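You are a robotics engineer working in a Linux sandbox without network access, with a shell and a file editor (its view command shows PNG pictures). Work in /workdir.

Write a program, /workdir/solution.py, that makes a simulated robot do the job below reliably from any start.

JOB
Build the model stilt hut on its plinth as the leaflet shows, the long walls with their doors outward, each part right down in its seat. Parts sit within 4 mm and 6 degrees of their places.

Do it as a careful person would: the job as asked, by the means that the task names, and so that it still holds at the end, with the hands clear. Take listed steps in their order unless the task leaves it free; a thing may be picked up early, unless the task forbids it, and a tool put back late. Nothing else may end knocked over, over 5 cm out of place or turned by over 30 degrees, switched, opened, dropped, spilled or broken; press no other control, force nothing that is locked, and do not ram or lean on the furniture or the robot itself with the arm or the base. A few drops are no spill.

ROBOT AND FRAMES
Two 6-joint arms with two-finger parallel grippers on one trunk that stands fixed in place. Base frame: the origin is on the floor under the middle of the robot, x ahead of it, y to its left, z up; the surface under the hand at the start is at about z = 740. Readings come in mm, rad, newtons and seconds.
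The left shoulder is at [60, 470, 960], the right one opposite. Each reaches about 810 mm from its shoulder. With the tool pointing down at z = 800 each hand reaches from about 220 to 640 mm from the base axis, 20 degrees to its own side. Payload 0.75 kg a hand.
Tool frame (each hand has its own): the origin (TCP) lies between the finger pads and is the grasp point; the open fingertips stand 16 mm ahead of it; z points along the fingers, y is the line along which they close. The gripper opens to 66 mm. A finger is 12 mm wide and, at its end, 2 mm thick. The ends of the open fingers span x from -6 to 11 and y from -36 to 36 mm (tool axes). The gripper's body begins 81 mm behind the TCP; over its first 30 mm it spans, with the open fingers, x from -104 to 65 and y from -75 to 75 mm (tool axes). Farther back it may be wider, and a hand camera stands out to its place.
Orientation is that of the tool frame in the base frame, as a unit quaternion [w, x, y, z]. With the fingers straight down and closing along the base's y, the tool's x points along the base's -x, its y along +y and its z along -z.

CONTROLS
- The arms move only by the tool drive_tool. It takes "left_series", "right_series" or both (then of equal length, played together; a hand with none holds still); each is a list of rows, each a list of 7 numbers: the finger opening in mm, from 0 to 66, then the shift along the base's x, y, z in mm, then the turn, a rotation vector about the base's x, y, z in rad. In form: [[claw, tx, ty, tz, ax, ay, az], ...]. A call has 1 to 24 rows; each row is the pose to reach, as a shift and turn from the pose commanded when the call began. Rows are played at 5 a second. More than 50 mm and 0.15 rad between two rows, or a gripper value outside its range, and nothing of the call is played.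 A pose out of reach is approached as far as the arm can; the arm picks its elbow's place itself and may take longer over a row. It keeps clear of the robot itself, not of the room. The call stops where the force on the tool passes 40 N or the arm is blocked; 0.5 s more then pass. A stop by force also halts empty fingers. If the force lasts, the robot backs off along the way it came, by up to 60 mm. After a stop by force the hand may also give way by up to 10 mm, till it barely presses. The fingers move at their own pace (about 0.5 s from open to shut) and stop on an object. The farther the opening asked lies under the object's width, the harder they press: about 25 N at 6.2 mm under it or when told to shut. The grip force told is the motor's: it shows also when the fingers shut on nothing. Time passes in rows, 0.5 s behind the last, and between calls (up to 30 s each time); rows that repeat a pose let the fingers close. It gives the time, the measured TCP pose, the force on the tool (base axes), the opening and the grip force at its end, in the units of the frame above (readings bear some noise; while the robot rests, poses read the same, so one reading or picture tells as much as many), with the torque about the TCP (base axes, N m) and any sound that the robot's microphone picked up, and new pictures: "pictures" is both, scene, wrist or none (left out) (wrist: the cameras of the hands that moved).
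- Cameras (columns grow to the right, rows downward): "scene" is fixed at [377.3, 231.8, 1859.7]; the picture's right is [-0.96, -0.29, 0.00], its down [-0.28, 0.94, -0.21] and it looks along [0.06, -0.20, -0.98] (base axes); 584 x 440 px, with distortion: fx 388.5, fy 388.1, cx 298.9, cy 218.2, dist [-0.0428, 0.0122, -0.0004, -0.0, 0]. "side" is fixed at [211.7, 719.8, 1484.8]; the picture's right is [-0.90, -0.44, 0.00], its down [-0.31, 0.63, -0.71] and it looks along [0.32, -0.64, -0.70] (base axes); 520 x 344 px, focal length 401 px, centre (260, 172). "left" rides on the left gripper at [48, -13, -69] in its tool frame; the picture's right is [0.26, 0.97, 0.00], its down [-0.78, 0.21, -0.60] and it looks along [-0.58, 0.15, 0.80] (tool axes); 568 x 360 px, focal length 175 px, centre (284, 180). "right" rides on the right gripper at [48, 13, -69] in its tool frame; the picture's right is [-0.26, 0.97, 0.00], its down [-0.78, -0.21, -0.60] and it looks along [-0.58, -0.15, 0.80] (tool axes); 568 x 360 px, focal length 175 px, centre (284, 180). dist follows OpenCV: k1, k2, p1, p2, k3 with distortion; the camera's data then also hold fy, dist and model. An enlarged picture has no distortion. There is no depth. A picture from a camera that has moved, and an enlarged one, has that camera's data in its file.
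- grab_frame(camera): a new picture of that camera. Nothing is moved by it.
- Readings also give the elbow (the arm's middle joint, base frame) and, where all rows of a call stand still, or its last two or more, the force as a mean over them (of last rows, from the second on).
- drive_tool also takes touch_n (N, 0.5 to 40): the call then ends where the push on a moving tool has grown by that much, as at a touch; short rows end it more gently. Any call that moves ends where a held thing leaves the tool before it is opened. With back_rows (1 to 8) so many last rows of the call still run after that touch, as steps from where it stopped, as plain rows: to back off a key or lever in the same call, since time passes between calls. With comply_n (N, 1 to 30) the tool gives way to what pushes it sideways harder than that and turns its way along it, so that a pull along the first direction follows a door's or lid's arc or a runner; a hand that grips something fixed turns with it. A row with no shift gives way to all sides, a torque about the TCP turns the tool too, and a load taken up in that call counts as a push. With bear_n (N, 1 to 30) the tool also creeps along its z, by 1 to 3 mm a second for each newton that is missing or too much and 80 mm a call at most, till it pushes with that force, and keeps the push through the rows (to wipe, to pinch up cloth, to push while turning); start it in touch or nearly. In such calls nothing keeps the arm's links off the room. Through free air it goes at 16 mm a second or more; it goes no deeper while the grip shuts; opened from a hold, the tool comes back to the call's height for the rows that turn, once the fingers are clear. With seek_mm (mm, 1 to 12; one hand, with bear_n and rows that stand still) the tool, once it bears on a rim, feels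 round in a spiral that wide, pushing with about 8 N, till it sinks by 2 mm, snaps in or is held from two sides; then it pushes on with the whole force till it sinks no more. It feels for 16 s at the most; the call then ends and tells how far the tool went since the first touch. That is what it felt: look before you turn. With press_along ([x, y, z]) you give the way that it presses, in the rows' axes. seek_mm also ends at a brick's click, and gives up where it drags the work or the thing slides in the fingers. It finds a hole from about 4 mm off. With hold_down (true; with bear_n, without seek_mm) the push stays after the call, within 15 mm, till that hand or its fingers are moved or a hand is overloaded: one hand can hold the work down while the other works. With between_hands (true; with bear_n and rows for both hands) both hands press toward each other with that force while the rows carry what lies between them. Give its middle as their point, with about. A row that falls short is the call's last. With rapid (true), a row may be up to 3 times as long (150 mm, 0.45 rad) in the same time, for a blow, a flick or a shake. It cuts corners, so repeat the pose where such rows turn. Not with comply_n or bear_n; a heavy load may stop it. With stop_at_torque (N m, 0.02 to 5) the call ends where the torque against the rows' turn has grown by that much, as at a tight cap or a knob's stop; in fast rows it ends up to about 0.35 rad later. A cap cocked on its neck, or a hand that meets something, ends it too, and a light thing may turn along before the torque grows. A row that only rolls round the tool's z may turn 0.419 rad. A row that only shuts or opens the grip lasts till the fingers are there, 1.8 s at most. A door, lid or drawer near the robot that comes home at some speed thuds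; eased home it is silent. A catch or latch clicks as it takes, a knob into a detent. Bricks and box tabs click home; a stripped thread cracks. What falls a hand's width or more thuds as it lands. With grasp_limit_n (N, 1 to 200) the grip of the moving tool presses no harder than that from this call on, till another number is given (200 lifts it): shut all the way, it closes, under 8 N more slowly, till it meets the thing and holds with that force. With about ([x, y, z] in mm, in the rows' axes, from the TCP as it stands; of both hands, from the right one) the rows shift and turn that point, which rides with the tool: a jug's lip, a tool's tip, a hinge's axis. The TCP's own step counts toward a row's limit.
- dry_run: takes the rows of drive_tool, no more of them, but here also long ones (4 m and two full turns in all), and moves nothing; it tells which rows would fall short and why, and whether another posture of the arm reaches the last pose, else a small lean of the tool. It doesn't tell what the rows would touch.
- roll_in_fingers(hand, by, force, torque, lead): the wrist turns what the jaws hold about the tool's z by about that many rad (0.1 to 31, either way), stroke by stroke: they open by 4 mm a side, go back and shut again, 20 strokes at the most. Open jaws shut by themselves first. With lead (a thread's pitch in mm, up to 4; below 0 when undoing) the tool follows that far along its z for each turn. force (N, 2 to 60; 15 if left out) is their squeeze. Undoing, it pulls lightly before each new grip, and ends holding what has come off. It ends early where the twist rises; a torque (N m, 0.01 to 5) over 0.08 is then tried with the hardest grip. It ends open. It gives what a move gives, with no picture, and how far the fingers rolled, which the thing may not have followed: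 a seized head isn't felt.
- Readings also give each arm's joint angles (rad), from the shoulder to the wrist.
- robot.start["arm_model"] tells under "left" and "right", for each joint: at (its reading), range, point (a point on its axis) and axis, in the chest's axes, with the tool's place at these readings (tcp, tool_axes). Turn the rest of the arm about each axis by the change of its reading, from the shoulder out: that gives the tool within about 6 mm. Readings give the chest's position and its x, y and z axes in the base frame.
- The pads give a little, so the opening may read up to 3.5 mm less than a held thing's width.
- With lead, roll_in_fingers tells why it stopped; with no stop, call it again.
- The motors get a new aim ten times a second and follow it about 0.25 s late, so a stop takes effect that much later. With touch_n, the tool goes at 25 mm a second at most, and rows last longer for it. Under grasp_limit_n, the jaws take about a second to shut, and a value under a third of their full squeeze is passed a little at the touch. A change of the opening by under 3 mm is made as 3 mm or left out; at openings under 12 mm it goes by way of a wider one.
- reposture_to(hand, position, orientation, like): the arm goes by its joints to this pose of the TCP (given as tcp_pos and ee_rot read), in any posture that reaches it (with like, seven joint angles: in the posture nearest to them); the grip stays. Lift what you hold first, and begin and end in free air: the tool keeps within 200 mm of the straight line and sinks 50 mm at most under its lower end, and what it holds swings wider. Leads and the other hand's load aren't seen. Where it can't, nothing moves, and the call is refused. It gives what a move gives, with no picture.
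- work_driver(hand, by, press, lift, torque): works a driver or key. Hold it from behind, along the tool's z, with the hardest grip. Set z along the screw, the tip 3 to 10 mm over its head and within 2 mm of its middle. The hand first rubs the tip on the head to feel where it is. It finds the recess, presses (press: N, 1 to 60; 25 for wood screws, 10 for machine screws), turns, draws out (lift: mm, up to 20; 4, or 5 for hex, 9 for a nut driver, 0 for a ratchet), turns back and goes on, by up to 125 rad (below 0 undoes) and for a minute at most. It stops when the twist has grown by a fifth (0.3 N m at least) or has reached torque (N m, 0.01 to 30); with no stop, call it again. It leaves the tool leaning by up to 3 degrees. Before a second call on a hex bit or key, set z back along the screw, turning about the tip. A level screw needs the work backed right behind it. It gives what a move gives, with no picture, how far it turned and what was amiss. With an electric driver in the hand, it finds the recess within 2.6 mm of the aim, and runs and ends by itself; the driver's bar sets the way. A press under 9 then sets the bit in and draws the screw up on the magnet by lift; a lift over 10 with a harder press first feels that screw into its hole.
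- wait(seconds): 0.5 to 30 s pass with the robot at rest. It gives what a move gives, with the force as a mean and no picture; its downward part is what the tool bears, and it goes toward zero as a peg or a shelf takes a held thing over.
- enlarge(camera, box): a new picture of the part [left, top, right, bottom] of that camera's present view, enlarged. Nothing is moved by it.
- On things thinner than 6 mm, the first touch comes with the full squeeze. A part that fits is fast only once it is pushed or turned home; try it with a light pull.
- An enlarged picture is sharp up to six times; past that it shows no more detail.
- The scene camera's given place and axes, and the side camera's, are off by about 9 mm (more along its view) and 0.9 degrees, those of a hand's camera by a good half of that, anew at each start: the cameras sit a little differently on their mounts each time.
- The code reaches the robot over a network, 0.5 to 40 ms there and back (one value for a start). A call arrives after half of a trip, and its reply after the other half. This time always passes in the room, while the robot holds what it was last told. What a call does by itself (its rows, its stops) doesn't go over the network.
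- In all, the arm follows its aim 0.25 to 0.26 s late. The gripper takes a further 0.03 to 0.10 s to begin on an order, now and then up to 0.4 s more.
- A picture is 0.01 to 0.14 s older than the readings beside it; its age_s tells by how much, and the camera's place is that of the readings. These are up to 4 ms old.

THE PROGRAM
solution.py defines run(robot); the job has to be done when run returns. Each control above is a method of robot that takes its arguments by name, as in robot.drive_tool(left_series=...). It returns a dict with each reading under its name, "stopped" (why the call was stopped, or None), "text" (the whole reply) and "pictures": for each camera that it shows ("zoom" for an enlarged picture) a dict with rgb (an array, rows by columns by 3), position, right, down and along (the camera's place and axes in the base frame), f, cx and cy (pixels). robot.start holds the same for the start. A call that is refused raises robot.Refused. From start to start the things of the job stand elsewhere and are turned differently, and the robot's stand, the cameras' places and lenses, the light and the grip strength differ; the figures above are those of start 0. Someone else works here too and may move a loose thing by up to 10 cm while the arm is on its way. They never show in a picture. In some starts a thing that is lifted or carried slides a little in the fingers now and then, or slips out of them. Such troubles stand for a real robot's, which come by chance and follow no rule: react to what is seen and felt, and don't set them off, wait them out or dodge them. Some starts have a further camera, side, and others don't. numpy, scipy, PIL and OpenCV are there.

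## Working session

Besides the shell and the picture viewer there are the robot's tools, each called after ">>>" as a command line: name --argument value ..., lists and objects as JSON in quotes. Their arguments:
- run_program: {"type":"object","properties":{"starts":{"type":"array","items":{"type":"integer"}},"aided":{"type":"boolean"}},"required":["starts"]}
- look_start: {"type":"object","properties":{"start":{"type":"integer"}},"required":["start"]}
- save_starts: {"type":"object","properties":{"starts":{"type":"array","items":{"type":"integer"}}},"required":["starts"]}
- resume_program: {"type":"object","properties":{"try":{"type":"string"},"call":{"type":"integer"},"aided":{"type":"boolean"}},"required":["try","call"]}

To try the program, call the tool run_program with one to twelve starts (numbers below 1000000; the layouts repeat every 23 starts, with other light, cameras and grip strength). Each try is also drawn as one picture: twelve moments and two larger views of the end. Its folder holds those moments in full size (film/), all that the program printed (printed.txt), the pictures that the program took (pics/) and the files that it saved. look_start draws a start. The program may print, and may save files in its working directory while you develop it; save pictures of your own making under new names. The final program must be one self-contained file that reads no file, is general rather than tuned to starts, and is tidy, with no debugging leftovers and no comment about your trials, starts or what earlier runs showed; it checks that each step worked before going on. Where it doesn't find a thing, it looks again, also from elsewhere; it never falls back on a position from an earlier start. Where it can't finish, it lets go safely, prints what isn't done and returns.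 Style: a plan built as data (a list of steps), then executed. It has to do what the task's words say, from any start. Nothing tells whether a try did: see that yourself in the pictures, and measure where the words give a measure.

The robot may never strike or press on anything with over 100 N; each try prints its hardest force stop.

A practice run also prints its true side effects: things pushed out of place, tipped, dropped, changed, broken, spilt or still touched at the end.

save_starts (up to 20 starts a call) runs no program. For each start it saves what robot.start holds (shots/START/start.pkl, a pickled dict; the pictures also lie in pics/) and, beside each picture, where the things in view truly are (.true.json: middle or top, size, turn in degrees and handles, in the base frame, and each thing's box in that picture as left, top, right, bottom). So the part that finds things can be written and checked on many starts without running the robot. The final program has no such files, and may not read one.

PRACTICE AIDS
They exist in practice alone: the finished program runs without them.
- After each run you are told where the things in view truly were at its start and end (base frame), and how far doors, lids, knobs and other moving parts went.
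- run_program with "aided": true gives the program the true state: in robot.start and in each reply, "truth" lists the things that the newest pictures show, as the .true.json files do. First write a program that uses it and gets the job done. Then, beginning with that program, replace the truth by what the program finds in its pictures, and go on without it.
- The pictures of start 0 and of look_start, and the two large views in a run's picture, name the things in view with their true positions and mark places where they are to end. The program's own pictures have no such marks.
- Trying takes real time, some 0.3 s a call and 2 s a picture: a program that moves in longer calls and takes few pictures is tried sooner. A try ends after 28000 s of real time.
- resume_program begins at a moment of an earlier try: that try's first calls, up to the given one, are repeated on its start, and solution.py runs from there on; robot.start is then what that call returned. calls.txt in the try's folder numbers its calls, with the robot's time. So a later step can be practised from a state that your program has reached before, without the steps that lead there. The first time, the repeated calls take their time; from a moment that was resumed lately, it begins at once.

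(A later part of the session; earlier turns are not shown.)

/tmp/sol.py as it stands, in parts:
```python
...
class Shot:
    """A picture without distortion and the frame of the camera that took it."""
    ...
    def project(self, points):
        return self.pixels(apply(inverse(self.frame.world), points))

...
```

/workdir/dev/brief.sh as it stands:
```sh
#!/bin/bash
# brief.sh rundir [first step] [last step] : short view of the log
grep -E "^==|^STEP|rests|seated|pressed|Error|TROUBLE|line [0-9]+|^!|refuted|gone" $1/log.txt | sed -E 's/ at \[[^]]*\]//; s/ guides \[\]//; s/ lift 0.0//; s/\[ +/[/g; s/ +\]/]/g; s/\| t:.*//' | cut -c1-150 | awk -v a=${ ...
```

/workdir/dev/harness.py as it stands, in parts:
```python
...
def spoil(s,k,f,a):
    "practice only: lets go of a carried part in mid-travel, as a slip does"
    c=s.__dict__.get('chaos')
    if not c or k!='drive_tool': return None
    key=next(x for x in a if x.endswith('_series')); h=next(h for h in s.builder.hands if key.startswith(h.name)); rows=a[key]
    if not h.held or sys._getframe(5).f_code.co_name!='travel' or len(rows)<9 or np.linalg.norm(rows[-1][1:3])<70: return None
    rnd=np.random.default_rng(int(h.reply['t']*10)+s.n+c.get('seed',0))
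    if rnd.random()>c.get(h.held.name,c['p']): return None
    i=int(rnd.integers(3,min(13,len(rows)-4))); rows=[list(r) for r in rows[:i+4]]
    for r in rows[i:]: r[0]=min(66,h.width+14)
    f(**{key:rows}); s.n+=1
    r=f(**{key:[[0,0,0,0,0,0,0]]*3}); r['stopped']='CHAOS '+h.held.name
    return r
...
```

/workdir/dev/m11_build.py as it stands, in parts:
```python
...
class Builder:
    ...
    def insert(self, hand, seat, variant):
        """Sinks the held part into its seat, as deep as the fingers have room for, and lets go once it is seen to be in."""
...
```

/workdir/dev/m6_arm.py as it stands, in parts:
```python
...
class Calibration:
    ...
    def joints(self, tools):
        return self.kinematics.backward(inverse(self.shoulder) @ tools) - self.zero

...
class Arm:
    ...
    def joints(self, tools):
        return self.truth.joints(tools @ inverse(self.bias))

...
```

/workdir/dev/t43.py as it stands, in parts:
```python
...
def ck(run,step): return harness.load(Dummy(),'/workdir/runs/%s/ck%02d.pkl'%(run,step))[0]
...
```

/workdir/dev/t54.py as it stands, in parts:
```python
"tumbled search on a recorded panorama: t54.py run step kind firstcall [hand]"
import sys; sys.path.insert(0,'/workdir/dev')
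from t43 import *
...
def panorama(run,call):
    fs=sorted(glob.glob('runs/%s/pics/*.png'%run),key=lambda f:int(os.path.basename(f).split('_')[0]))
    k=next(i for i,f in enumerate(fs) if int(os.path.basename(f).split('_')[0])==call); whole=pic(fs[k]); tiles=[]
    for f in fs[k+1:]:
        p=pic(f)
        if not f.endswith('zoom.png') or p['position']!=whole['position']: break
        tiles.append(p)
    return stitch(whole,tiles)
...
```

>>> run_program --starts '[92,104,106,107,108,109]'

```text
start 92: the program ran to its end; ended at 3375 s after 1923 calls; force stops 0; side effects: hut rail1 on the floor; picture: runs/051_start92/film.png
truly, at the start (base frame, mm): hut plinth middle [528.0, 5.0, 755.0], turned -97.0 degrees; dark stilt middle [375.0, 269.0, 782.0], turned -91.0 degrees; dark stilt middle [375.0, 223.0, 782.0], turned -91.0 degrees; dark stilt middle [374.0, 177.0, 782.0], turned -91.0 degrees; dark stilt middle [373.0, 131.0, 782.0], turned -91.0 degrees; dark beam middle [488.0, 177.0, 754.0], turned -97.0 degrees; deck board middle [517.0, 262.0, 747.0], turned -4.0 degrees; long wall middle [375.0, -175.0, 768.0], turned 78.0 degrees; white end wall middle [498.0, -164.0, 764.0], turned -135.0 degrees; roof half middle [602.0, -194.0, 762.0], turned -87.0 degrees; white railing middle [689.0, -417.0, 756.0], turned 160.0 degrees; dark beam middle [360.0, -13.0, 754.0], turned 170.0 degrees; deck board middle [592.0, 412.0, 747.0], turned 15.0 degrees; long wall middle [428.0, -211.0, 768.0], turned -101.0 degrees; white end wall middle [607.0, -291.0, 764.0], turned 130.0 degrees; roof half middle [708.0, -296.0, 762.0], turned 72.0 degrees
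truly, at the end (base frame, mm): hut plinth middle [500.0, 35.0, 755.0], turned -99.0 degrees; dark stilt middle [575.0, 70.0, 785.0], turned -19.0 degrees; dark stilt middle [563.0, -12.0, 784.0], turned -26.0 degrees; dark stilt middle [480.0, 2.0, 784.0], turned 71.0 degrees; dark beam middle [522.0, -4.0, 826.0], turned -99.0 degrees; deck board middle [558.0, 31.0, 842.0], turned -94.0 degrees; long wall middle [643.0, 118.0, 759.0], turned 82.0 degrees; white end wall middle [510.0, 44.0, 849.0], turned 81.0 degrees; roof half middle [602.0, -194.0, 762.0], turned -87.0 degrees; white railing middle [291.0, 263.0, 7.0], turned -147.0 degrees; dark beam middle [531.0, 75.0, 827.0], turned -99.0 degrees; deck board middle [500.0, 38.0, 835.0], turned -95.0 degrees; long wall middle [437.0, 66.0, 776.0], turned -85.0 degrees; white end wall middle [511.0, -8.0, 857.0], turned 81.0 degrees; roof half middle [708.0, -296.0, 762.0], turned 72.0 degrees; white railing middle [558.0, 158.0, 756.0], turned -104.0 degrees
seat part 3 (stilt): the stilt has slipped out of the fingers
seat part 4 (stilt): the stilt isn't where it was
seat part 6 (beam): the beam has slipped out of the fingers
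seat part 6 (beam): the beam has slipped out of the fingers
seat part 7 (deck): the deck has slipped out of the fingers
seat part 7 (deck): the deck has slipped out of the fingers
seat part 7 (deck): the deck has slipped out of the fingers
seat part 8 (deck): the deck has slipped out of the fingers
seat part 8 (deck): the deck has slipped out of the fingers
seat part 8 (deck): the deck has slipped out of the fingers
seat part 13 (railing): the railing has slipped out of the fingers
seat part 13 (railing): the railing has slipped out of the fingers
seat part 13 (railing): the railing isn't where it was
seat part 13 (railing): the left railing isn't right in its seat
seat part 13 (railing): the right end wall isn't right in its seat
seat part 13 (railing): the left end wall isn't right in its seat
seat part 13 (railing): the back long wall isn't right in its seat
seat part 13 (railing): the front long wall isn't right in its seat
seat part 13 (railing): the back deck board isn't right in its seat
gave up seat part 13 (railing)

start 104: the program ran to its end; ended at 1865 s after 1842 calls; force stops 1, the hardest at 40 N; side effects: none; picture: runs/051_start104/film.png
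truly, at the start (base frame, mm): hut plinth middle [540.0, -84.0, 755.0], turned 1.0 degrees; dark stilt middle [368.0, 144.0, 782.0], turned -87.0 degrees; dark stilt middle [371.0, 98.0, 782.0], turned -87.0 degrees; dark stilt middle [373.0, 52.0, 782.0], turned -87.0 degrees; dark stilt middle [376.0, 6.0, 782.0], turned -87.0 degrees; dark beam middle [580.0, 89.0, 754.0], turned -85.0 degrees; deck board middle [627.0, 348.0, 747.0], turned 51.0 degrees; long wall middle [339.0, -229.0, 768.0], turned 105.0 degrees; white end wall middle [472.0, -255.0, 764.0], turned 24.0 degrees; roof half middle [590.0, -245.0, 762.0], turned -90.0 degrees; white railing middle [445.0, -429.0, 756.0], turned 78.0 degrees; dark beam middle [486.0, 232.0, 754.0], turned 142.0 degrees; deck board middle [384.0, 404.0, 747.0], turned -144.0 degrees; long wall middle [393.0, -229.0, 768.0], turned -84.0 degrees; white end wall middle [552.0, -345.0, 764.0], turned -161.0 degrees; roof half middle [574.0, -454.0, 762.0], turned -7.0 degrees
truly, at the end (base frame, mm): hut plinth middle [524.0, -51.0, 755.0], turned -5.0 degrees; dark stilt middle [567.0, 15.0, 784.0], turned -20.0 degrees; dark stilt middle [476.0, -61.0, 784.0], turned 167.0 degrees; dark stilt middle [484.0, 23.0, 784.0], turned -128.0 degrees; dark stilt middle [559.0, -69.0, 784.0], turned -63.0 degrees; dark beam middle [480.0, -18.0, 826.0], turned 175.0 degrees; deck board middle [519.0, -51.0, 833.0], turned -5.0 degrees; long wall middle [525.0, 4.0, 862.0], turned 175.0 degrees; white end wall middle [481.0, -19.0, 858.0], turned -5.0 degrees; roof half middle [786.0, -366.0, 768.0], turned 173.0 degrees; white railing middle [601.0, -30.0, 850.0], turned 175.0 degrees; dark beam middle [564.0,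 -27.0, 826.0], turned -5.0 degrees; deck board middle [525.0, 6.0, 833.0], turned -5.0 degrees; long wall middle [520.0, -49.0, 862.0], turned -5.0 degrees; white end wall middle [564.0, -26.0, 858.0], turned -5.0 degrees; roof half middle [551.0, -25.0, 906.0], turned -5.0 degrees
seat part 3 (stilt): the stilt has slipped out of the fingers
seat part 7 (deck): the deck has slipped out of the fingers
seat part 9 (wall): the wall has slipped out of the fingers
seat part 11 (end): the end has slipped out of the fingers
seat part 12 (end): the end has slipped out of the fingers
seat part 13 (railing): the railing has slipped out of the fingers
seat part 13 (railing): the railing has slipped out of the fingers
seat part 13 (railing): the railing has slipped out of the fingers
seat part 14 (railing): the railing isn't where it was
seat part 14 (railing): the railing has slipped out of the fingers
seat part 14 (railing): the railing has slipped out of the fingers
seat part 14 (railing): the railing has slipped out of the fingers
seat part 15 (roof): the roof has slipped out of the fingers
seat part 16 (roof): the roof has slipped out of the fingers
seat part 16 (roof): the roof has slipped out of the fingers
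seat part 16 (roof): no part can be brought to the place of the left roof half
seat part 16 (roof): no part can be brought to the place of the left roof half
seat part 16 (roof): no part can be brought to the place of the left roof half
seat part 16 (roof): no part can be brought to the place of the left roof half
seat part 16 (roof): no part can be brought to the place of the left roof half
seat part 16 (roof): no part can be brought to the place of the left roof half
seat part 16 (roof): no part can be brought to the place of the left roof half
gave up seat part 16 (roof)

start 106: the program ran to its end; ended at 686 s after 627 calls; force stops 0; side effects: none; picture: runs/051_start106/film.png
truly, at the start (base frame, mm): hut plinth middle [478.0, -70.0, 755.0], turned -90.0 degrees; dark stilt middle [323.0, 202.0, 782.0], turned -95.0 degrees; dark stilt middle [319.0, 156.0, 782.0], turned -95.0 degrees; dark stilt middle [315.0, 110.0, 782.0], turned -95.0 degrees; dark stilt middle [311.0, 65.0, 782.0], turned -95.0 degrees; dark beam middle [461.0, 115.0, 754.0], turned 83.0 degrees; deck board middle [668.0, 231.0, 747.0], turned -2.0 degrees; long wall middle [339.0, -316.0, 768.0], turned 90.0 degrees; white end wall middle [396.0, -207.0, 764.0], turned -98.0 degrees; roof half middle [557.0, -243.0, 762.0], turned -89.0 degrees; white railing middle [676.0, -449.0, 756.0], turned 32.0 degrees; dark beam middle [300.0, -117.0, 754.0], turned -89.0 degrees; deck board middle [426.0, 374.0, 747.0], turned -130.0 degrees; long wall middle [291.0, -252.0, 768.0], turned -101.0 degrees; white end wall middle [404.0, -239.0, 764.0], turned -91.0 degrees; roof half middle [664.0, -327.0, 762.0], turned 90.0 degrees
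truly, at the end (base frame, mm): hut plinth middle [478.0, -70.0, 755.0], turned -90.0 degrees; dark stilt middle [547.0, -23.0, 784.0], turned -30.0 degrees; dark stilt middle [463.0, -23.0, 784.0], turned 0.0 degrees; dark stilt middle [547.0, -107.0, 784.0], turned -149.0 degrees; dark stilt middle [463.0, -107.0, 784.0], turned -77.0 degrees; dark beam middle [505.0, -107.0, 826.0], turned -91.0 degrees; deck board middle [609.0, 43.0, 750.0], turned 90.0 degrees; long wall middle [339.0, -316.0, 768.0], turned 90.0 degrees; white end wall middle [396.0, -207.0, 764.0], turned -98.0 degrees; roof half middle [557.0, -243.0, 762.0], turned -89.0 degrees; white railing middle [676.0, -449.0, 756.0], turned 32.0 degrees; dark beam middle [506.0, -23.0, 826.0], turned 90.0 degrees; deck board middle [534.0, -66.0, 833.0], turned -90.0 degrees; long wall middle [291.0, -252.0, 768.0], turned -101.0 degrees; white end wall middle [404.0, -239.0, 764.0], turned -91.0 degrees; roof half middle [664.0, -327.0, 762.0], turned 90.0 degrees
seat part 1 (stilt): the stilt has slipped out of the fingers
seat part 8 (deck): the deck has slipped out of the fingers
seat part 8 (deck): no part can be brought to the place of the front deck board
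seat part 8 (deck): no part can be brought to the place of the front deck board
seat part 8 (deck): no part can be brought to the place of the front deck board
seat part 8 (deck): no part can be brought to the place of the front deck board
seat part 8 (deck): no part can be brought to the place of the front deck board
seat part 8 (deck): no part can be brought to the place of the front deck board
seat part 8 (deck): no part can be brought to the place of the front deck board
seat part 8 (deck): no part can be brought to the place of the front deck board
gave up seat part 8 (deck)

start 107: the program ran to its end; ended at 3314 s after 1907 calls; force stops 0; side effects: none; picture: runs/051_start107/film.png
truly, at the start (base frame, mm): hut plinth middle [485.0, -102.0, 755.0], turned -92.0 degrees; dark stilt middle [310.0, 170.0, 782.0], turned -96.0 degrees; dark stilt middle [305.0, 124.0, 782.0], turned -96.0 degrees; dark stilt middle [300.0, 78.0, 782.0], turned -96.0 degrees; dark stilt middle [295.0, 33.0, 782.0], turned -96.0 degrees; dark beam middle [450.0, 64.0, 754.0], turned -88.0 degrees; deck board middle [501.0, 150.0, 747.0], turned 6.0 degrees; long wall middle [327.0, -279.0, 768.0], turned 103.0 degrees; white end wall middle [473.0, -327.0, 764.0], turned 176.0 degrees; roof half middle [405.0, -617.0, 762.0], turned -28.0 degrees; white railing middle [463.0, -426.0, 756.0], turned -90.0 degrees; dark beam middle [280.0, -89.0, 754.0], turned 5.0 degrees; deck board middle [445.0, 301.0, 747.0], turned 141.0 degrees; long wall middle [413.0, -335.0, 768.0], turned -75.0 degrees; white end wall middle [422.0, -495.0, 764.0], turned 46.0 degrees; roof half middle [624.0, -428.0, 762.0], turned 96.0 degrees
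truly, at the end (base frame, mm): hut plinth middle [448.0, -87.0, 755.0], turned -89.0 degrees; dark stilt middle [515.0, -37.0, 785.0], turned 34.0 degrees; dark stilt middle [433.0, -40.0, 784.0], turned -55.0 degrees; dark stilt middle [433.0, -124.0, 785.0], turned -10.0 degrees; dark stilt middle [516.0, -123.0, 785.0], turned -54.0 degrees; dark beam middle [473.0, -125.0, 827.0], turned -89.0 degrees; deck board middle [512.0, -69.0, 836.0], turned -66.0 degrees; long wall middle [583.0, -24.0, 749.0], turned 87.0 degrees; white end wall middle [504.0, -134.0, 857.0], turned 107.0 degrees; roof half middle [405.0, -617.0, 762.0], turned -28.0 degrees; white railing middle [463.0, -426.0, 756.0], turned -90.0 degrees; dark beam middle [470.0, -27.0, 816.0], turned -100.0 degrees; deck board middle [448.0, -84.0, 841.0], turned -76.0 degrees; long wall middle [398.0, -75.0, 777.0], turned -85.0 degrees; white end wall middle [396.0, -524.0, 761.0], turned -180.0 degrees; roof half middle [624.0, -428.0, 762.0], turned 96.0 degrees
draw the plinth within reach: the flag has slipped out of the fingers
seat part 1 (stilt): the stilt has slipped out of the fingers
seat part 1 (stilt): the stilt has slipped out of the fingers
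seat part 1 (stilt): there is no room to take the stilt this way
seat part 2 (stilt): the stilt has slipped out of the fingers
seat part 2 (stilt): the stilt has slipped out of the fingers
seat part 3 (stilt): the stilt isn't where it was
seat part 3 (stilt): the stilt has slipped out of the fingers
seat part 4 (stilt): there is no room to take the stilt this way
seat part 5 (beam): the beam has slipped out of the fingers
seat part 5 (beam): the beam has slipped out of the fingers
seat part 6 (beam): there is no room to take the beam this way
seat part 6 (beam): there is no room to take the beam this way
seat part 8 (deck): the deck has slipped out of the fingers
seat part 9 (wall): the wall has slipped out of the fingers
seat part 11 (end): the end has slipped out of the fingers
seat part 11 (end): the end doesn't sit in the fingers as it should
seat part 11 (end): the end has slipped out of the fingers
seat part 11 (end): the back long wall isn't right in its seat
seat part 11 (end): the front long wall isn't right in its seat
seat part 11 (end): the back deck board isn't right in its seat
seat part 11 (end): the front deck board isn't right in its seat
seat part 11 (end): the left beam isn't right in its seat
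seat part 11 (end): the back left stilt isn't right in its seat
gave up seat part 11 (end)

start 108: the program ran to its end; ended at 2141 s after 1938 calls; force stops 0; side effects: none; picture: runs/051_start108/film.png
truly, at the start (base frame, mm): hut plinth middle [419.0, 25.0, 755.0], turned -167.0 degrees; dark stilt middle [315.0, 321.0, 782.0], turned -90.0 degrees; dark stilt middle [315.0, 275.0, 782.0], turned -90.0 degrees; dark stilt middle [315.0, 229.0, 782.0], turned -90.0 degrees; dark stilt middle [315.0, 183.0, 782.0], turned -90.0 degrees; dark beam middle [419.0, 223.0, 754.0], turned 90.0 degrees; deck board middle [461.0, 328.0, 747.0], turned -11.0 degrees; long wall middle [292.0, -187.0, 768.0], turned -82.0 degrees; white end wall middle [422.0, -146.0, 764.0], turned -78.0 degrees; roof half middle [551.0, -188.0, 762.0], turned 126.0 degrees; white railing middle [475.0, -428.0, 756.0], turned -179.0 degrees; dark beam middle [665.0, 325.0, 754.0], turned -166.0 degrees; deck board middle [481.0, 461.0, 747.0], turned -34.0 degrees; long wall middle [370.0, -179.0, 768.0], turned 95.0 degrees; white end wall middle [383.0, -303.0, 764.0], turned -124.0 degrees; roof half middle [557.0, -308.0, 762.0], turned 69.0 degrees
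truly, at the end (base frame, mm): hut plinth middle [419.0, 25.0, 755.0], turned -167.0 degrees; dark stilt middle [399.0, -51.0, 784.0], turned 26.0 degrees; dark stilt middle [380.0, 31.0, 784.0], turned -70.0 degrees; dark stilt middle [462.0, 50.0, 784.0], turned 162.0 degrees; dark stilt middle [481.0, -32.0, 784.0], turned 177.0 degrees; dark beam middle [471.0, 9.0, 826.0], turned -167.0 degrees; deck board middle [424.0, 27.0, 826.0], turned 13.0 degrees; long wall middle [425.0, 26.0, 862.0], turned -167.0 degrees; white end wall middle [471.0, 9.0, 858.0], turned 13.0 degrees; roof half middle [459.0, 6.0, 906.0], turned -167.0 degrees; white railing middle [354.0, -19.0, 850.0], turned -167.0 degrees; dark beam middle [390.0, -10.0, 826.0], turned -167.0 degrees; deck board middle [437.0, -28.0, 826.0], turned 13.0 degrees; long wall middle [436.0, -26.0, 862.0], turned 13.0 degrees; white end wall middle [390.0, -10.0, 858.0], turned -167.0 degrees; roof half middle [579.0, -10.0, 761.0], turned 145.0 degrees
seat part 3 (stilt): the stilt has slipped out of the fingers
seat part 4 (stilt): the wall has slipped out of the fingers
seat part 4 (stilt): the stilt has slipped out of the fingers
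seat part 4 (stilt): the left hand was stopped on its way
seat part 4 (stilt): the stilt has slipped out of the fingers
seat part 7 (deck): the deck has slipped out of the fingers
seat part 7 (deck): the deck has slipped out of the fingers
seat part 7 (deck): the deck has slipped out of the fingers
seat part 7 (deck): the deck has slipped out of the fingers
seat part 7 (deck): the deck has slipped out of the fingers
seat part 8 (deck): the stairs has slipped out of the fingers
seat part 8 (deck): the fingers don't hold the stairs
seat part 8 (deck): the stairs has slipped out of the fingers
seat part 8 (deck): the fingers don't get down beside the deck
seat part 9 (wall): the back long wall isn't right in its seat
seat part 10 (wall): the wall has slipped out of the fingers
seat part 11 (end): the end has slipped out of the fingers
seat part 15 (roof): the roof has slipped out of the fingers
seat part 16 (roof): no part can be brought to the place of the right roof half
seat part 16 (roof): no part can be brought to the place of the right roof half
seat part 16 (roof): no part can be brought to the place of the right roof half
seat part 16 (roof): no part can be brought to the place of the right roof half
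seat part 16 (roof): no part can be brought to the place of the right roof half
seat part 16 (roof): no part can be brought to the place of the right roof half
seat part 16 (roof): no part can be brought to the place of the right roof half
seat part 16 (roof): no part can be brought to the place of the right roof half
seat part 16 (roof): no part can be brought to the place of the right roof half
gave up seat part 16 (roof)

start 109: the program ran to its end; ended at 1500 s after 992 calls; force stops 0; side effects: hut beam1 is still touched; picture: runs/051_start109/film.png
truly, at the start (base frame, mm): hut plinth middle [477.0, 77.0, 755.0], turned 175.0 degrees; dark stilt middle [320.0, 310.0, 782.0], turned -91.0 degrees; dark stilt middle [320.0, 264.0, 782.0], turned -91.0 degrees; dark stilt middle [319.0, 218.0, 782.0], turned -91.0 degrees; dark stilt middle [319.0, 172.0, 782.0], turned -91.0 degrees; dark beam middle [436.0, 334.0, 754.0], turned -89.0 degrees; deck board middle [508.0, 429.0, 747.0], turned -4.0 degrees; long wall middle [305.0, -127.0, 768.0], turned -76.0 degrees; white end wall middle [424.0, -95.0, 764.0], turned -41.0 degrees; roof half middle [290.0, 7.0, 762.0], turned -74.0 degrees; white railing middle [451.0, -388.0, 756.0], turned -169.0 degrees; dark beam middle [269.0, 262.0, 754.0], turned 2.0 degrees; deck board middle [425.0, 560.0, 747.0], turned 40.0 degrees; long wall middle [363.0, -145.0, 768.0], turned 81.0 degrees; white end wall middle [519.0, -135.0, 764.0], turned 80.0 degrees; roof half middle [551.0, -245.0, 762.0], turned -10.0 degrees
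truly, at the end (base frame, mm): hut plinth middle [477.0, 77.0, 755.0], turned 175.0 degrees; dark stilt middle [434.0, 11.0, 785.0], turned 142.0 degrees; dark stilt middle [441.0, 94.0, 785.0], turned 40.0 degrees; dark stilt middle [518.0, 3.0, 785.0], turned -170.0 degrees; dark stilt middle [525.0, 87.0, 785.0], turned -171.0 degrees; dark beam middle [610.0, 147.0, 753.0], turned -178.0 degrees; deck board middle [508.0, 429.0, 747.0], turned -4.0 degrees; long wall middle [260.0, -195.0, 749.0], turned -61.0 degrees; white end wall middle [458.0, -382.0, 764.0], turned 23.0 degrees; roof half middle [413.0, 247.0, 762.0], turned -76.0 degrees; white railing middle [409.0, -218.0, 756.0], turned -172.0 degrees; dark beam middle [330.0, 215.0, 772.0], turned -4.0 degrees; deck board middle [425.0, 560.0, 747.0], turned 40.0 degrees; long wall middle [502.0, -367.0, 768.0], turned -72.0 degrees; white end wall middle [519.0, -135.0, 764.0], turned 80.0 degrees; roof half middle [551.0, -245.0, 762.0], turned -10.0 degrees
seat part 5 (beam): the beam has slipped out of the fingers
seat part 5 (beam): the beam has slipped out of the fingers
seat part 5 (beam): the beam isn't where it was
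seat part 5 (beam): the wall has slipped out of the fingers
seat part 5 (beam): there is no room to take the beam this way
seat part 5 (beam): there is no room to take the beam this way
seat part 5 (beam): there is no room to take the beam this way
seat part 5 (beam): the fingers don't get down to the beam
seat part 5 (beam): the fingers don't get down to the beam
gave up seat part 5 (beam)
```

```bash
cd /workdir; bash dev/brief.sh runs/051_start108 12 13 | sed 's/| left joints[^|]*//g; s/| right joints[^|]*//g; s/drive_tool//g; s/ cost [0-9.]*//g' | cut -c1-3500; grep -E "^deck" runs/051_start108/log.txt | cut -c1-200
```

```text
12 c719 |== back deck board left tilt 32.0 t 781.4 |! call 741  'CHAOS deck' |TROUBLE the deck has slipped out of the fingers |== back deck board left tilt 32.0 t 814.5 |! call 778  'CHAOS deck' |TROUBLE the deck has slipped out of the fingers |== examine deck [565.9 253.81 769.06] |== back deck board left tilt 32.0 t 872.4 |! call 818  'CHAOS deck' |TROUBLE the deck has slipped out of the fingers |== back deck board left tilt 40.0 t 901.0 |! call 855  'CHAOS deck' |TROUBLE the deck has slipped out of the fingers |== examine deck [481.95 29.43 779.28] | refuted |== examine deck [479.65 19.09 825.73] |== back deck board right tilt 23.0 FROM 19 TO 0 t 979.3 |! call 902  'CHAOS deck' |TROUBLE the deck has slipped out of the fingers |== RELAY deck right tilt 123.46 FROM 163 TO 77 t 1009.9 | rests -0.47 |== back deck board right tilt 12.0 t 1060.5 | rests -0.58 seen [[0.4, 1.5, -0.7], [0.4, 1.2, -1.0]] | seated 0.82 [0.12 0.44 -1.04 -0.26 0.03 -0.02]
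13 c999 |== RELAY stairs left tilt 12.0 t 1101.6 |! call 1020  'CHAOS stairs' |TROUBLE the stairs has slipped out of the fingers | gone deck [565.91 255.08 769.06] 0.13 |== RELAY stairs left tilt 90.0 FROM 90 TO 89 t 1128.6 |TROUBLE the fingers don't hold the stairs |== examine flag [306.76 447.31 740.] |== RELAY stairs left tilt 90.53 FROM 90 TO 89 t 1184.6 |! call 1093  'CHAOS stairs' |TROUBLE the stairs has slipped out of the fingers |== RELAY stairs left tilt 90.0 FROM 90 TO 89 t 1218.5 | rests -0.82 |== RAKE deck left [-14.59 -82.72 0.] |TROUBLE the fingers don't get down beside the deck |== RELAY deck left tilt 129.48 FROM 179 TO 77 t 1291.8 | rests -1.45 |== front deck board left tilt 12.0 t 1327.9 | rests 10.27 seen [[-0.2, -0.4, 9.2], [-0.2, -0.7, 10.6]] lift 10.6 | seated 0.88 [-0.33 0.4 0.16 -0.04 0.03 -0.23]
deck [(1.92, 477, 333, 748, 0, 'r'), (1.91, 477, 333, 748, 0, 'r'), (1.85, 498, 466, 748, 0, 'r'), (1.03, 437, 341, 748, 0, 'r')]
deck [(1.88, 586, 516, 748, 0, 'r'), (1.71, 585, 506, 766, 4, 'T'), (1.62, 586, 513, 748, 164, 'r')]
deck [(1.57, 560, 249, 769, 90, 'T'), (1.55, 566, 253, 771, 90, 'T'), (1.28, 555, 228, 836, 93, 'T')]
deck [(1.82, 504, 468, 748, 0, 'r'), (1.75, 504, 463, 749, 179, 'T'), (1.75, 504, 466, 752, 1, 'T')]
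deck [(0.93, 481, 31, 772, 164, 'r'), (0.92, 846, -345, 766, 138, 'T'), (0.86, 480, 18, 834, 164, 'r')]
deck [(1.03, 480, 19, 833, 0, 'r'), (0.93, 481, 31, 772, 164, 'r'), (0.92, 846, -345, 766, 138, 'T')]
deck [(1.33, 481, 17, 834, 164, 'r'), (1.21, 483, 30, 772, 164, 'r'), (1.17, 550, 50, 830, 92, 'T')]
deck [(1.79, 570, 273, 748, 164, 'r'), (1.72, 569, 275, 748, 0, 'r'), (1.65, 568, 269, 764, 6, 'T')]
```

View /workdir/runs/051_start108/film.png

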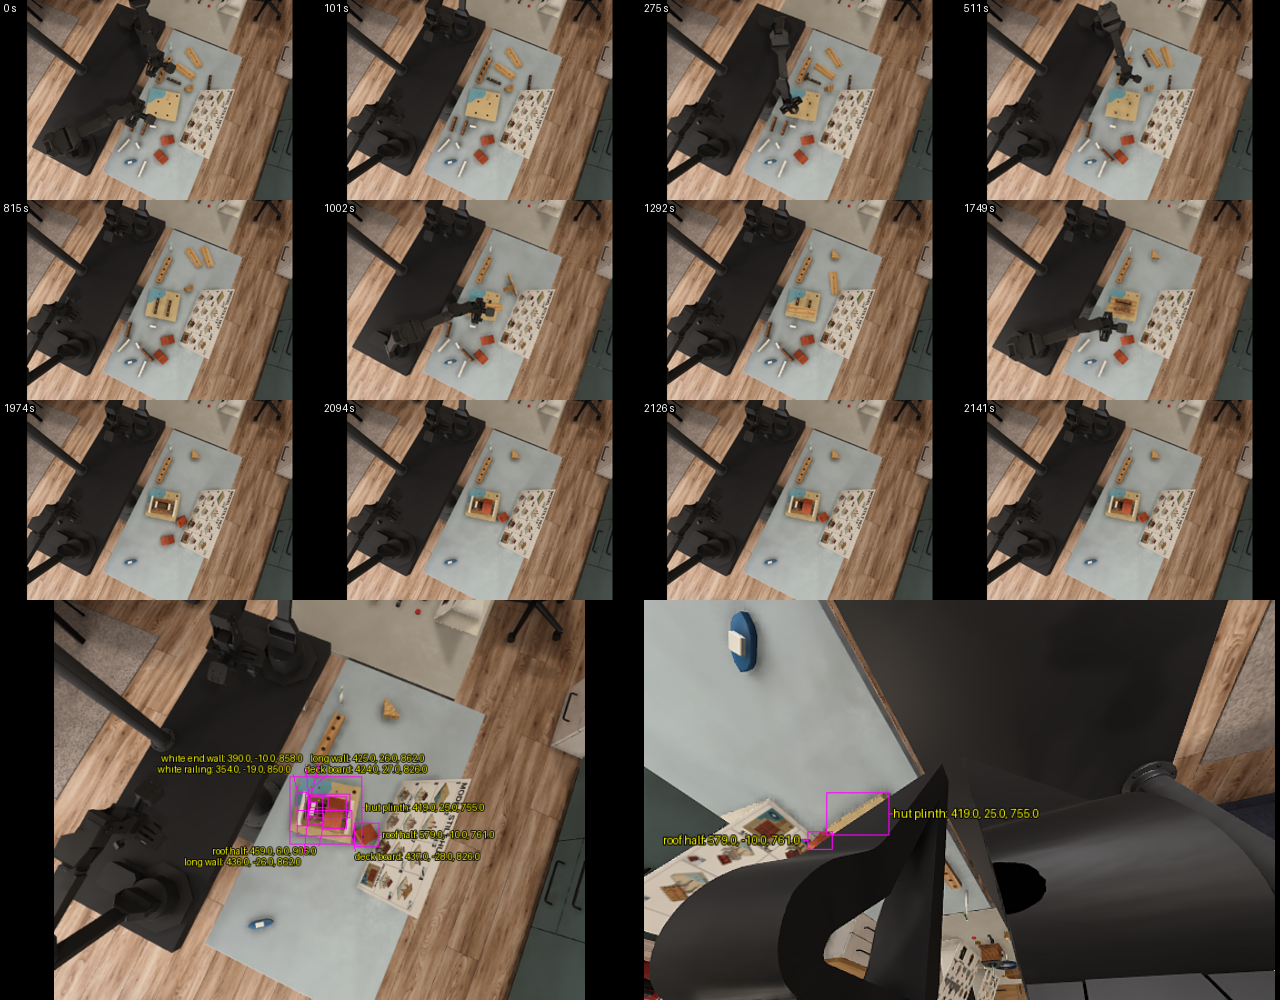

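```bash
cd /workdir; cat > dev/br2.sh <<'EOF'
#!/bin/bash
bash dev/brief.sh runs/$1 $2 $3 | sed -E "s/\| (left|right) joints[^|]*//g; s/drive_tool//g; s/ cost [0-9.]*//g; s/ tilt [0-9.]*//g; s/ t [0-9.]+//g; s/\|TROUBLE the [a-z]+ has slipped out of the fingers//g; s/\| rests [^|]*//g; s/(seated [0-9.]+) \[[^]]*\]/\1/g; s/([0-9]{2,3})\.[0-9]+/\1/g; s/ +/ /g"
EOF
for a in "051_start92 18 18" "051_start107 16 16" "051_start109 10 10" "051_start106 13 13" "051_start104 21 21" "051_start108 20 21"; do echo "--- $a"; bash dev/br2.sh $a | cut -c1-2600; done
```

```text
--- 051_start92 18 18

18 c1215 |== RELAY railing right |! call 1236 'CHAOS railing' |== examine railing [364 43 741] |== left railing left |! call 1273 'CHAOS railing' |== search left ((480, 260, 960), 0, 0, 0) |== search left ((480, 260, 960), -90, 0, 0) |== search left ((400, 330, 960), 90, 0, 0) |== search left ((330, 230, 1000), -40, 0, 180) |== search left ((470, 60, 1000), -60, 25, 90) |== search right ((480, 260, 960), 0, 0, 0) |== examine railing [492 -64 745] |== RELAY railing right FROM 24 TO 0 |TROUBLE the railing isn't where it was | gone railing [492 -65 743] 0.78 |== search left ((480, 260, 960), 0, 0, 0) |== search left ((480, 260, 960), -90, 0, 0) |== search left ((400, 330, 960), 90, 0, 0) |== search left ((330, 230, 1000), -40, 0, 180) |== search left ((470, 60, 1000), -60, 25, 90) |== search right ((480, 260, 960), 0, 0, 0) |== examine railing [513 -71 750] |== RELAY railing right |== left railing left |! call 1470 None | seated 0.18 | seated 0.75 | seated 0.73 | seated 0.0 |TROUBLE the left railing isn't right in its seat | gone railing [560 118 833] 0.33 | gone railing [516 -71 750] 0.62 |== examine railing [564 150 795] | refuted |== examine railing [785 -213 803] | refuted |== examine railing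 [564 150 795] |== search left ((480, 260, 960), 0, 0, 0) |== search left ((480, 260, 960), -90, 0, 0) |== search left ((400, 330, 960), 90, 0, 0) |== search left ((330, 230, 1000), -40, 0, 180) |== search left ((470, 60, 1000), -60, 25, 90) |== search right ((480, 260, 960), 0, 0, 0) |== search right ((480, 260, 960), -90, 0, 0) |== search right ((400, 330, 960), 90, 0, 0) |== search right ((330, 230, 1000), -40, 0, 180) |== search right ((470, 60, 1000), -60, 25, 90) |== suspects ['wall', 'wall', 'end', 'deck', 'deck', 'end', 'plinth'] |== examine railing [775 -213 803] | refuted |! call 1579 None |== search left ((480, 260, 960), 0, 0, 0) |== search left ((480, 260, 960), -90, 0, 0) |== search left ((400, 330, 960), 90, 0, 0) |== search left ((330, 230, 1000), -40, 0, 180) |== search left ((470, 60, 1000), -60, 25, 90) |== search right ((480, 260, 960), 0, 0, 0) |== examine railing [503 -65 749] | refuted |== search right ((480, 260, 960), -90, 0, 0) |== search right ((400, 330, 960), 90, 0, 0) |== search right ((330, 230, 1000), -40, 0, 180) |== search right ((470, 60, 1000), -60, 25, 90) |== suspect right end wall | seated 0.35 | seated 0.15 | seated 0.15 | seated 0.38 |TROUBLE the right end wall isn't right in its seat | gone end [525 2.24 833] 0.38 |== examine railing [785 -213 803] | refuted |== examine railing [783 -213 802] | refuted |== examine end [745 -
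--- 051_start107 16 16

16 c1163 |== right end wall right |! call 1182 'CHAOS end' |== examine end [769 47 750] | refuted |== examine end [741 50 791] | refuted |== search left ((480, 260, 960), 0, 0, 0) |== search left ((480, 260, 960), -90, 0, 0) |== examine end [660 62 791] | refuted |== search left ((400, 330, 960), 90, 0, 0) |== search left ((330, 230, 1000), -40, 0, 180) |== search left ((470, 60, 1000), -60, 25, 90) |== search right ((480, 260, 960), 0, 0, 0) |== RELAY end right LEANED FROM 89 TO 89 |== right end wall right |! call 1309 None |TROUBLE the end doesn't sit in the fingers as it should |! call 1338 'CHAOS end' |== examine end [472 -118 882] | refuted |== examine end [450 -118 854] | refuted |== examine end [500 -119 854] | refuted |== search left ((480, 260, 960), 0, 0, 0) |== search left ((480, 260, 960), -90, 0, 0) |== examine end [714 -711 740.] | refuted |== search left ((400, 330, 960), 90, 0, 0) |== search left ((330, 230, 1000), -40, 0, 180) |== search left ((470, 60, 1000), -60, 25, 90) |== search right ((480, 260, 960), 0, 0, 0) |== examine end [457 -115 843] |== suspect back long wall | seated 0.43 | seated 0.45 | seated 0.34 | seated 0.4 |TROUBLE the back long wall isn't right in its seat | gone wall [502 -71 833] 0.16 |! call 1437 None |== examine wall [543 -76 764] | refuted |== examine wall [830 -597 745] | refuted |== examine wall [830 -597 745] |== suspect front long wall | seated 0.14 | seated 0.24 | seated 0.1 | seated 0.14 |TROUBLE the front long wall isn't right in its seat | gone wall [448 -70 833] 0.46 | gone end [460 -117 844] -0.05 | gone wall [833 -591 747] 0.74 |== search left ((480, 260, 960), 0, 0, 0) |== search left ((480, 260, 960), -90, 0, 0) |== search left ((400, 330, 960), 90, 0, 0) |== search left ((330, 230, 1000), -40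, 0, 180) |== search left ((470, 60, 1000), -60, 25, 90) |== examine wall [570 -158 771] | refuted |== search right ((480, 260, 960), 0, 0, 0) |== examine end [517 -123 875] |== search right ((480, 260, 960), -90, 0, 0) |== examine wall [255 -253 778] | refuted |== search right ((400, 330, 960), 90, 0, 0) |== search right ((330, 230, 1000), -40, 0, 180) |== search right ((470, 60, 1000), -60, 25, 90) |== suspect back deck board | seated 0.4 | seated 0.37 | seated 0.24 | seated 0.44 |TROUBLE the back deck board isn't right in its seat | gone deck [493 -78 825] 0.54 |== examine end [518 -120 871] |== examine deck [514 -88 856] | refuted |== examine wall [831 -603 744.] | refuted |== search left ((480, 260, 960), 0, 0, 0) |== search left ((480, 260, 960), -90, 0, 0) |== search left ((400, 330, 960), 90, 0, 0) |==
--- 051_start109 10 10

10 c255 |== left beam left |! call 277 'CHAOS beam' |== examine beam [812 -461 751] |== left beam left LEANED |! call 315 'CHAOS beam' |== examine beam [811 -461 751] |== search left ((480, 260, 960), 0, 0, 0) |== search left ((480, 260, 960), -90, 0, 0) |== examine beam [364 -110 789] | refuted |== search left ((400, 330, 960), 90, 0, 0) |== search left ((330, 230, 1000), -40, 0, 180) |== search left ((470, 60, 1000), -60, 25, 90) |== examine beam [582 -519 748] |== RELAY beam right FROM 89 TO 89 |TROUBLE the beam isn't where it was | gone beam [811 -461 751] 0.79 | gone beam [586 -523 748] 0.73 |== search left ((480, 260, 960), 0, 0, 0) |== search left ((480, 260, 960), -90, 0, 0) |== examine beam [515 -519 748] | refuted |== search left ((400, 330, 960), 90, 0, 0) |== search left ((330, 230, 1000), -40, 0, 180) |== search left ((470, 60, 1000), -60, 25, 90) |== examine beam [818 -407 748] |== examine beam [582 -520 748] | refuted |== search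 right ((480, 260, 960), 0, 0, 0) |== search right ((480, 260, 960), -90, 0, 0) |== search right ((400, 330, 960), 90, 0, 0) |== search right ((330, 230, 1000), -40, 0, 180) |== examine beam [493 -509 767] | refuted |== search right ((470, 60, 1000), -60, 25, 90) |== examine beam [595 187 759] | refuted |== RELAY railing right |== RELAY roof left |== RELAY end right |== RELAY wall right |! call 625 'CHAOS wall' | gone beam [492 -526 767] 0.56 |== examine railing [400 -220 740.] |== examine beam [815 -403 748] |== search left ((480, 260, 960), 0, 0, 0) |== search left ((480, 260, 960), -90, 0, 0) |== examine beam [364 -108 789] | refuted |== search left ((400, 330, 960), 90, 0, 0) |== search left ((330, 230, 1000), -40, 0, 180) |== search left ((470, 60, 1000), -60, 25, 90) |== examine beam [589 -519. 748] | refuted |== search right ((480, 260, 960), 0, 0, 0) |== search right ((480, 260, 960), -90, 0, 0) |== search right ((400, 330, 960), 90, 0, 0) |== search right ((330, 230, 1000), -40, 0, 180) |== examine beam [475 -506 770] | refuted |== search right ((470, 60, 1000), -60, 25, 90) |== examine beam [603 178 769] |== RELAY stairs left |== RELAY wall right |== RAKE beam left [8.51 -48 0.] |== examine railing [400 -220 740] |== examine beam [815 -402 748] |== examine beam [612 144 748] |== RELAY beam left LEANED FROM 91 TO 89 |TROUBLE there is no room to take the beam this way |== examine railing [400 -221 740] |== examine beam [815 -401 748] |== RELAY beam left LEANED FROM 91 TO 89 |TROUBLE there is no room to take the beam this way |== examine railing [400 -221 740] |== examine beam [814 -400 749] |== RELAY beam le
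--- 051_start106 13 13

13 c453 |== front deck board left |! call 472 'CHAOS deck' |== RELAY flag right |== RELAY stairs right |TROUBLE no part can be brought to the place of the front deck board |TROUBLE no part can be brought to the place of the front deck board |TROUBLE no part can be brought to the place of the front deck board |TROUBLE no part can be brought to the place of the front deck board |TROUBLE no part can be brought to the place of the front deck board |TROUBLE no part can be brought to the place of the front deck board |TROUBLE no part can be brought to the place of the front deck board |TROUBLE no part can be brought to the place of the front deck board |TROUBLE gave up
--- 051_start104 21 21

21 c1517 |== left roof half right |! call 1535 'CHAOS roof' |== RAKE roof right [24 42 0.] |== RELAY roof right FROM 138 TO 138 |! call 1611 'CHAOS roof' |== RAKE roof right [24 -42 0.] |== RAKE roof right [46 -16 0.] |== RAKE roof right [37 -31 0.] |== RAKE roof right [37 -31 0.] |TROUBLE no part can be brought to the place of the left roof half |TROUBLE no part can be brought to the place of the left roof half |TROUBLE no part can be brought to the place of the left roof half |TROUBLE no part can be brought to the place of the left roof half |TROUBLE no part can be brought to the place of the left roof half |TROUBLE no part can be brought to the place of the left roof half |TROUBLE no part can be brought to the place of the left roof half |TROUBLE gave up
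--- 051_start108 20 21

20 c1699 |== left roof half right |! call 1721 'CHAOS roof' |== examine roof [602 -24 784] |== left roof half right | seated 0.87 |== suspect front long wall | seated 0.86
21 c1793 |== RAKE roof right [8.51 48 0.] |TROUBLE no part can be brought to the place of the right roof half |TROUBLE no part can be brought to the place of the right roof half |TROUBLE no part can be brought to the place of the right roof half |TROUBLE no part can be brought to the place of the right roof half |TROUBLE no part can be brought to the place of the right roof half |TROUBLE no part can be brought to the place of the right roof half |TROUBLE no part can be brought to the place of the right roof half |TROUBLE no part can be brought to the place of the right roof half |TROUBLE no part can be brought to the place of the right roof half |TROUBLE gave up
```

```bash
cd /workdir; cat > dev/end.py <<'EOF'
"end.py out runs... : the last scene panorama of each run, cropped round a point (run:x,y)"
import sys; sys.path.insert(0,'/workdir/dev')
from t54 import *
ims=[]
for a in sys.argv[2:]:
    run,at=a.split(':')[:2]; x,y=map(float,at.split(','))
    ns=sorted(int(os.path.basename(f).split('_')[0]) for f in glob.glob('runs/%s/pics/*_scene.png'%run))
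    n=ns[-1] if a.count(':')<2 else next(k for k in ns if k>int(a.split(':')[2]))
    b=ck(run,2); shot=Shot(panorama(run,n),b.site.scene); c=shot.project(np.array([x,y,760.])).astype(int); r=220
    im=np.pad(shot.rgb,((r,r),(r,r),(0,0)))[c[1]:c[1]+2*r,c[0]:c[0]+2*r][...,::-1].copy(); cv2.putText(im,run[9:]+' '+str(n),(4,16),0,.55,(255,0,255),2); ims.append(im)
ims+=[0*ims[0]]*(-len(ims)%3); cv2.imwrite('v/'+sys.argv[1],np.vstack([np.hstack(ims[i:i+3]) for i in range(0,len(ims),3)]),[1,90])
EOF
python3 dev/end.py a.jpg 051_start106:580,20 051_start104:700,-330 051_start108:560,0 051_start109:560,140:320 051_start109:750,-450 051_start107:500,-80:1400
```

```text
(no output)
```

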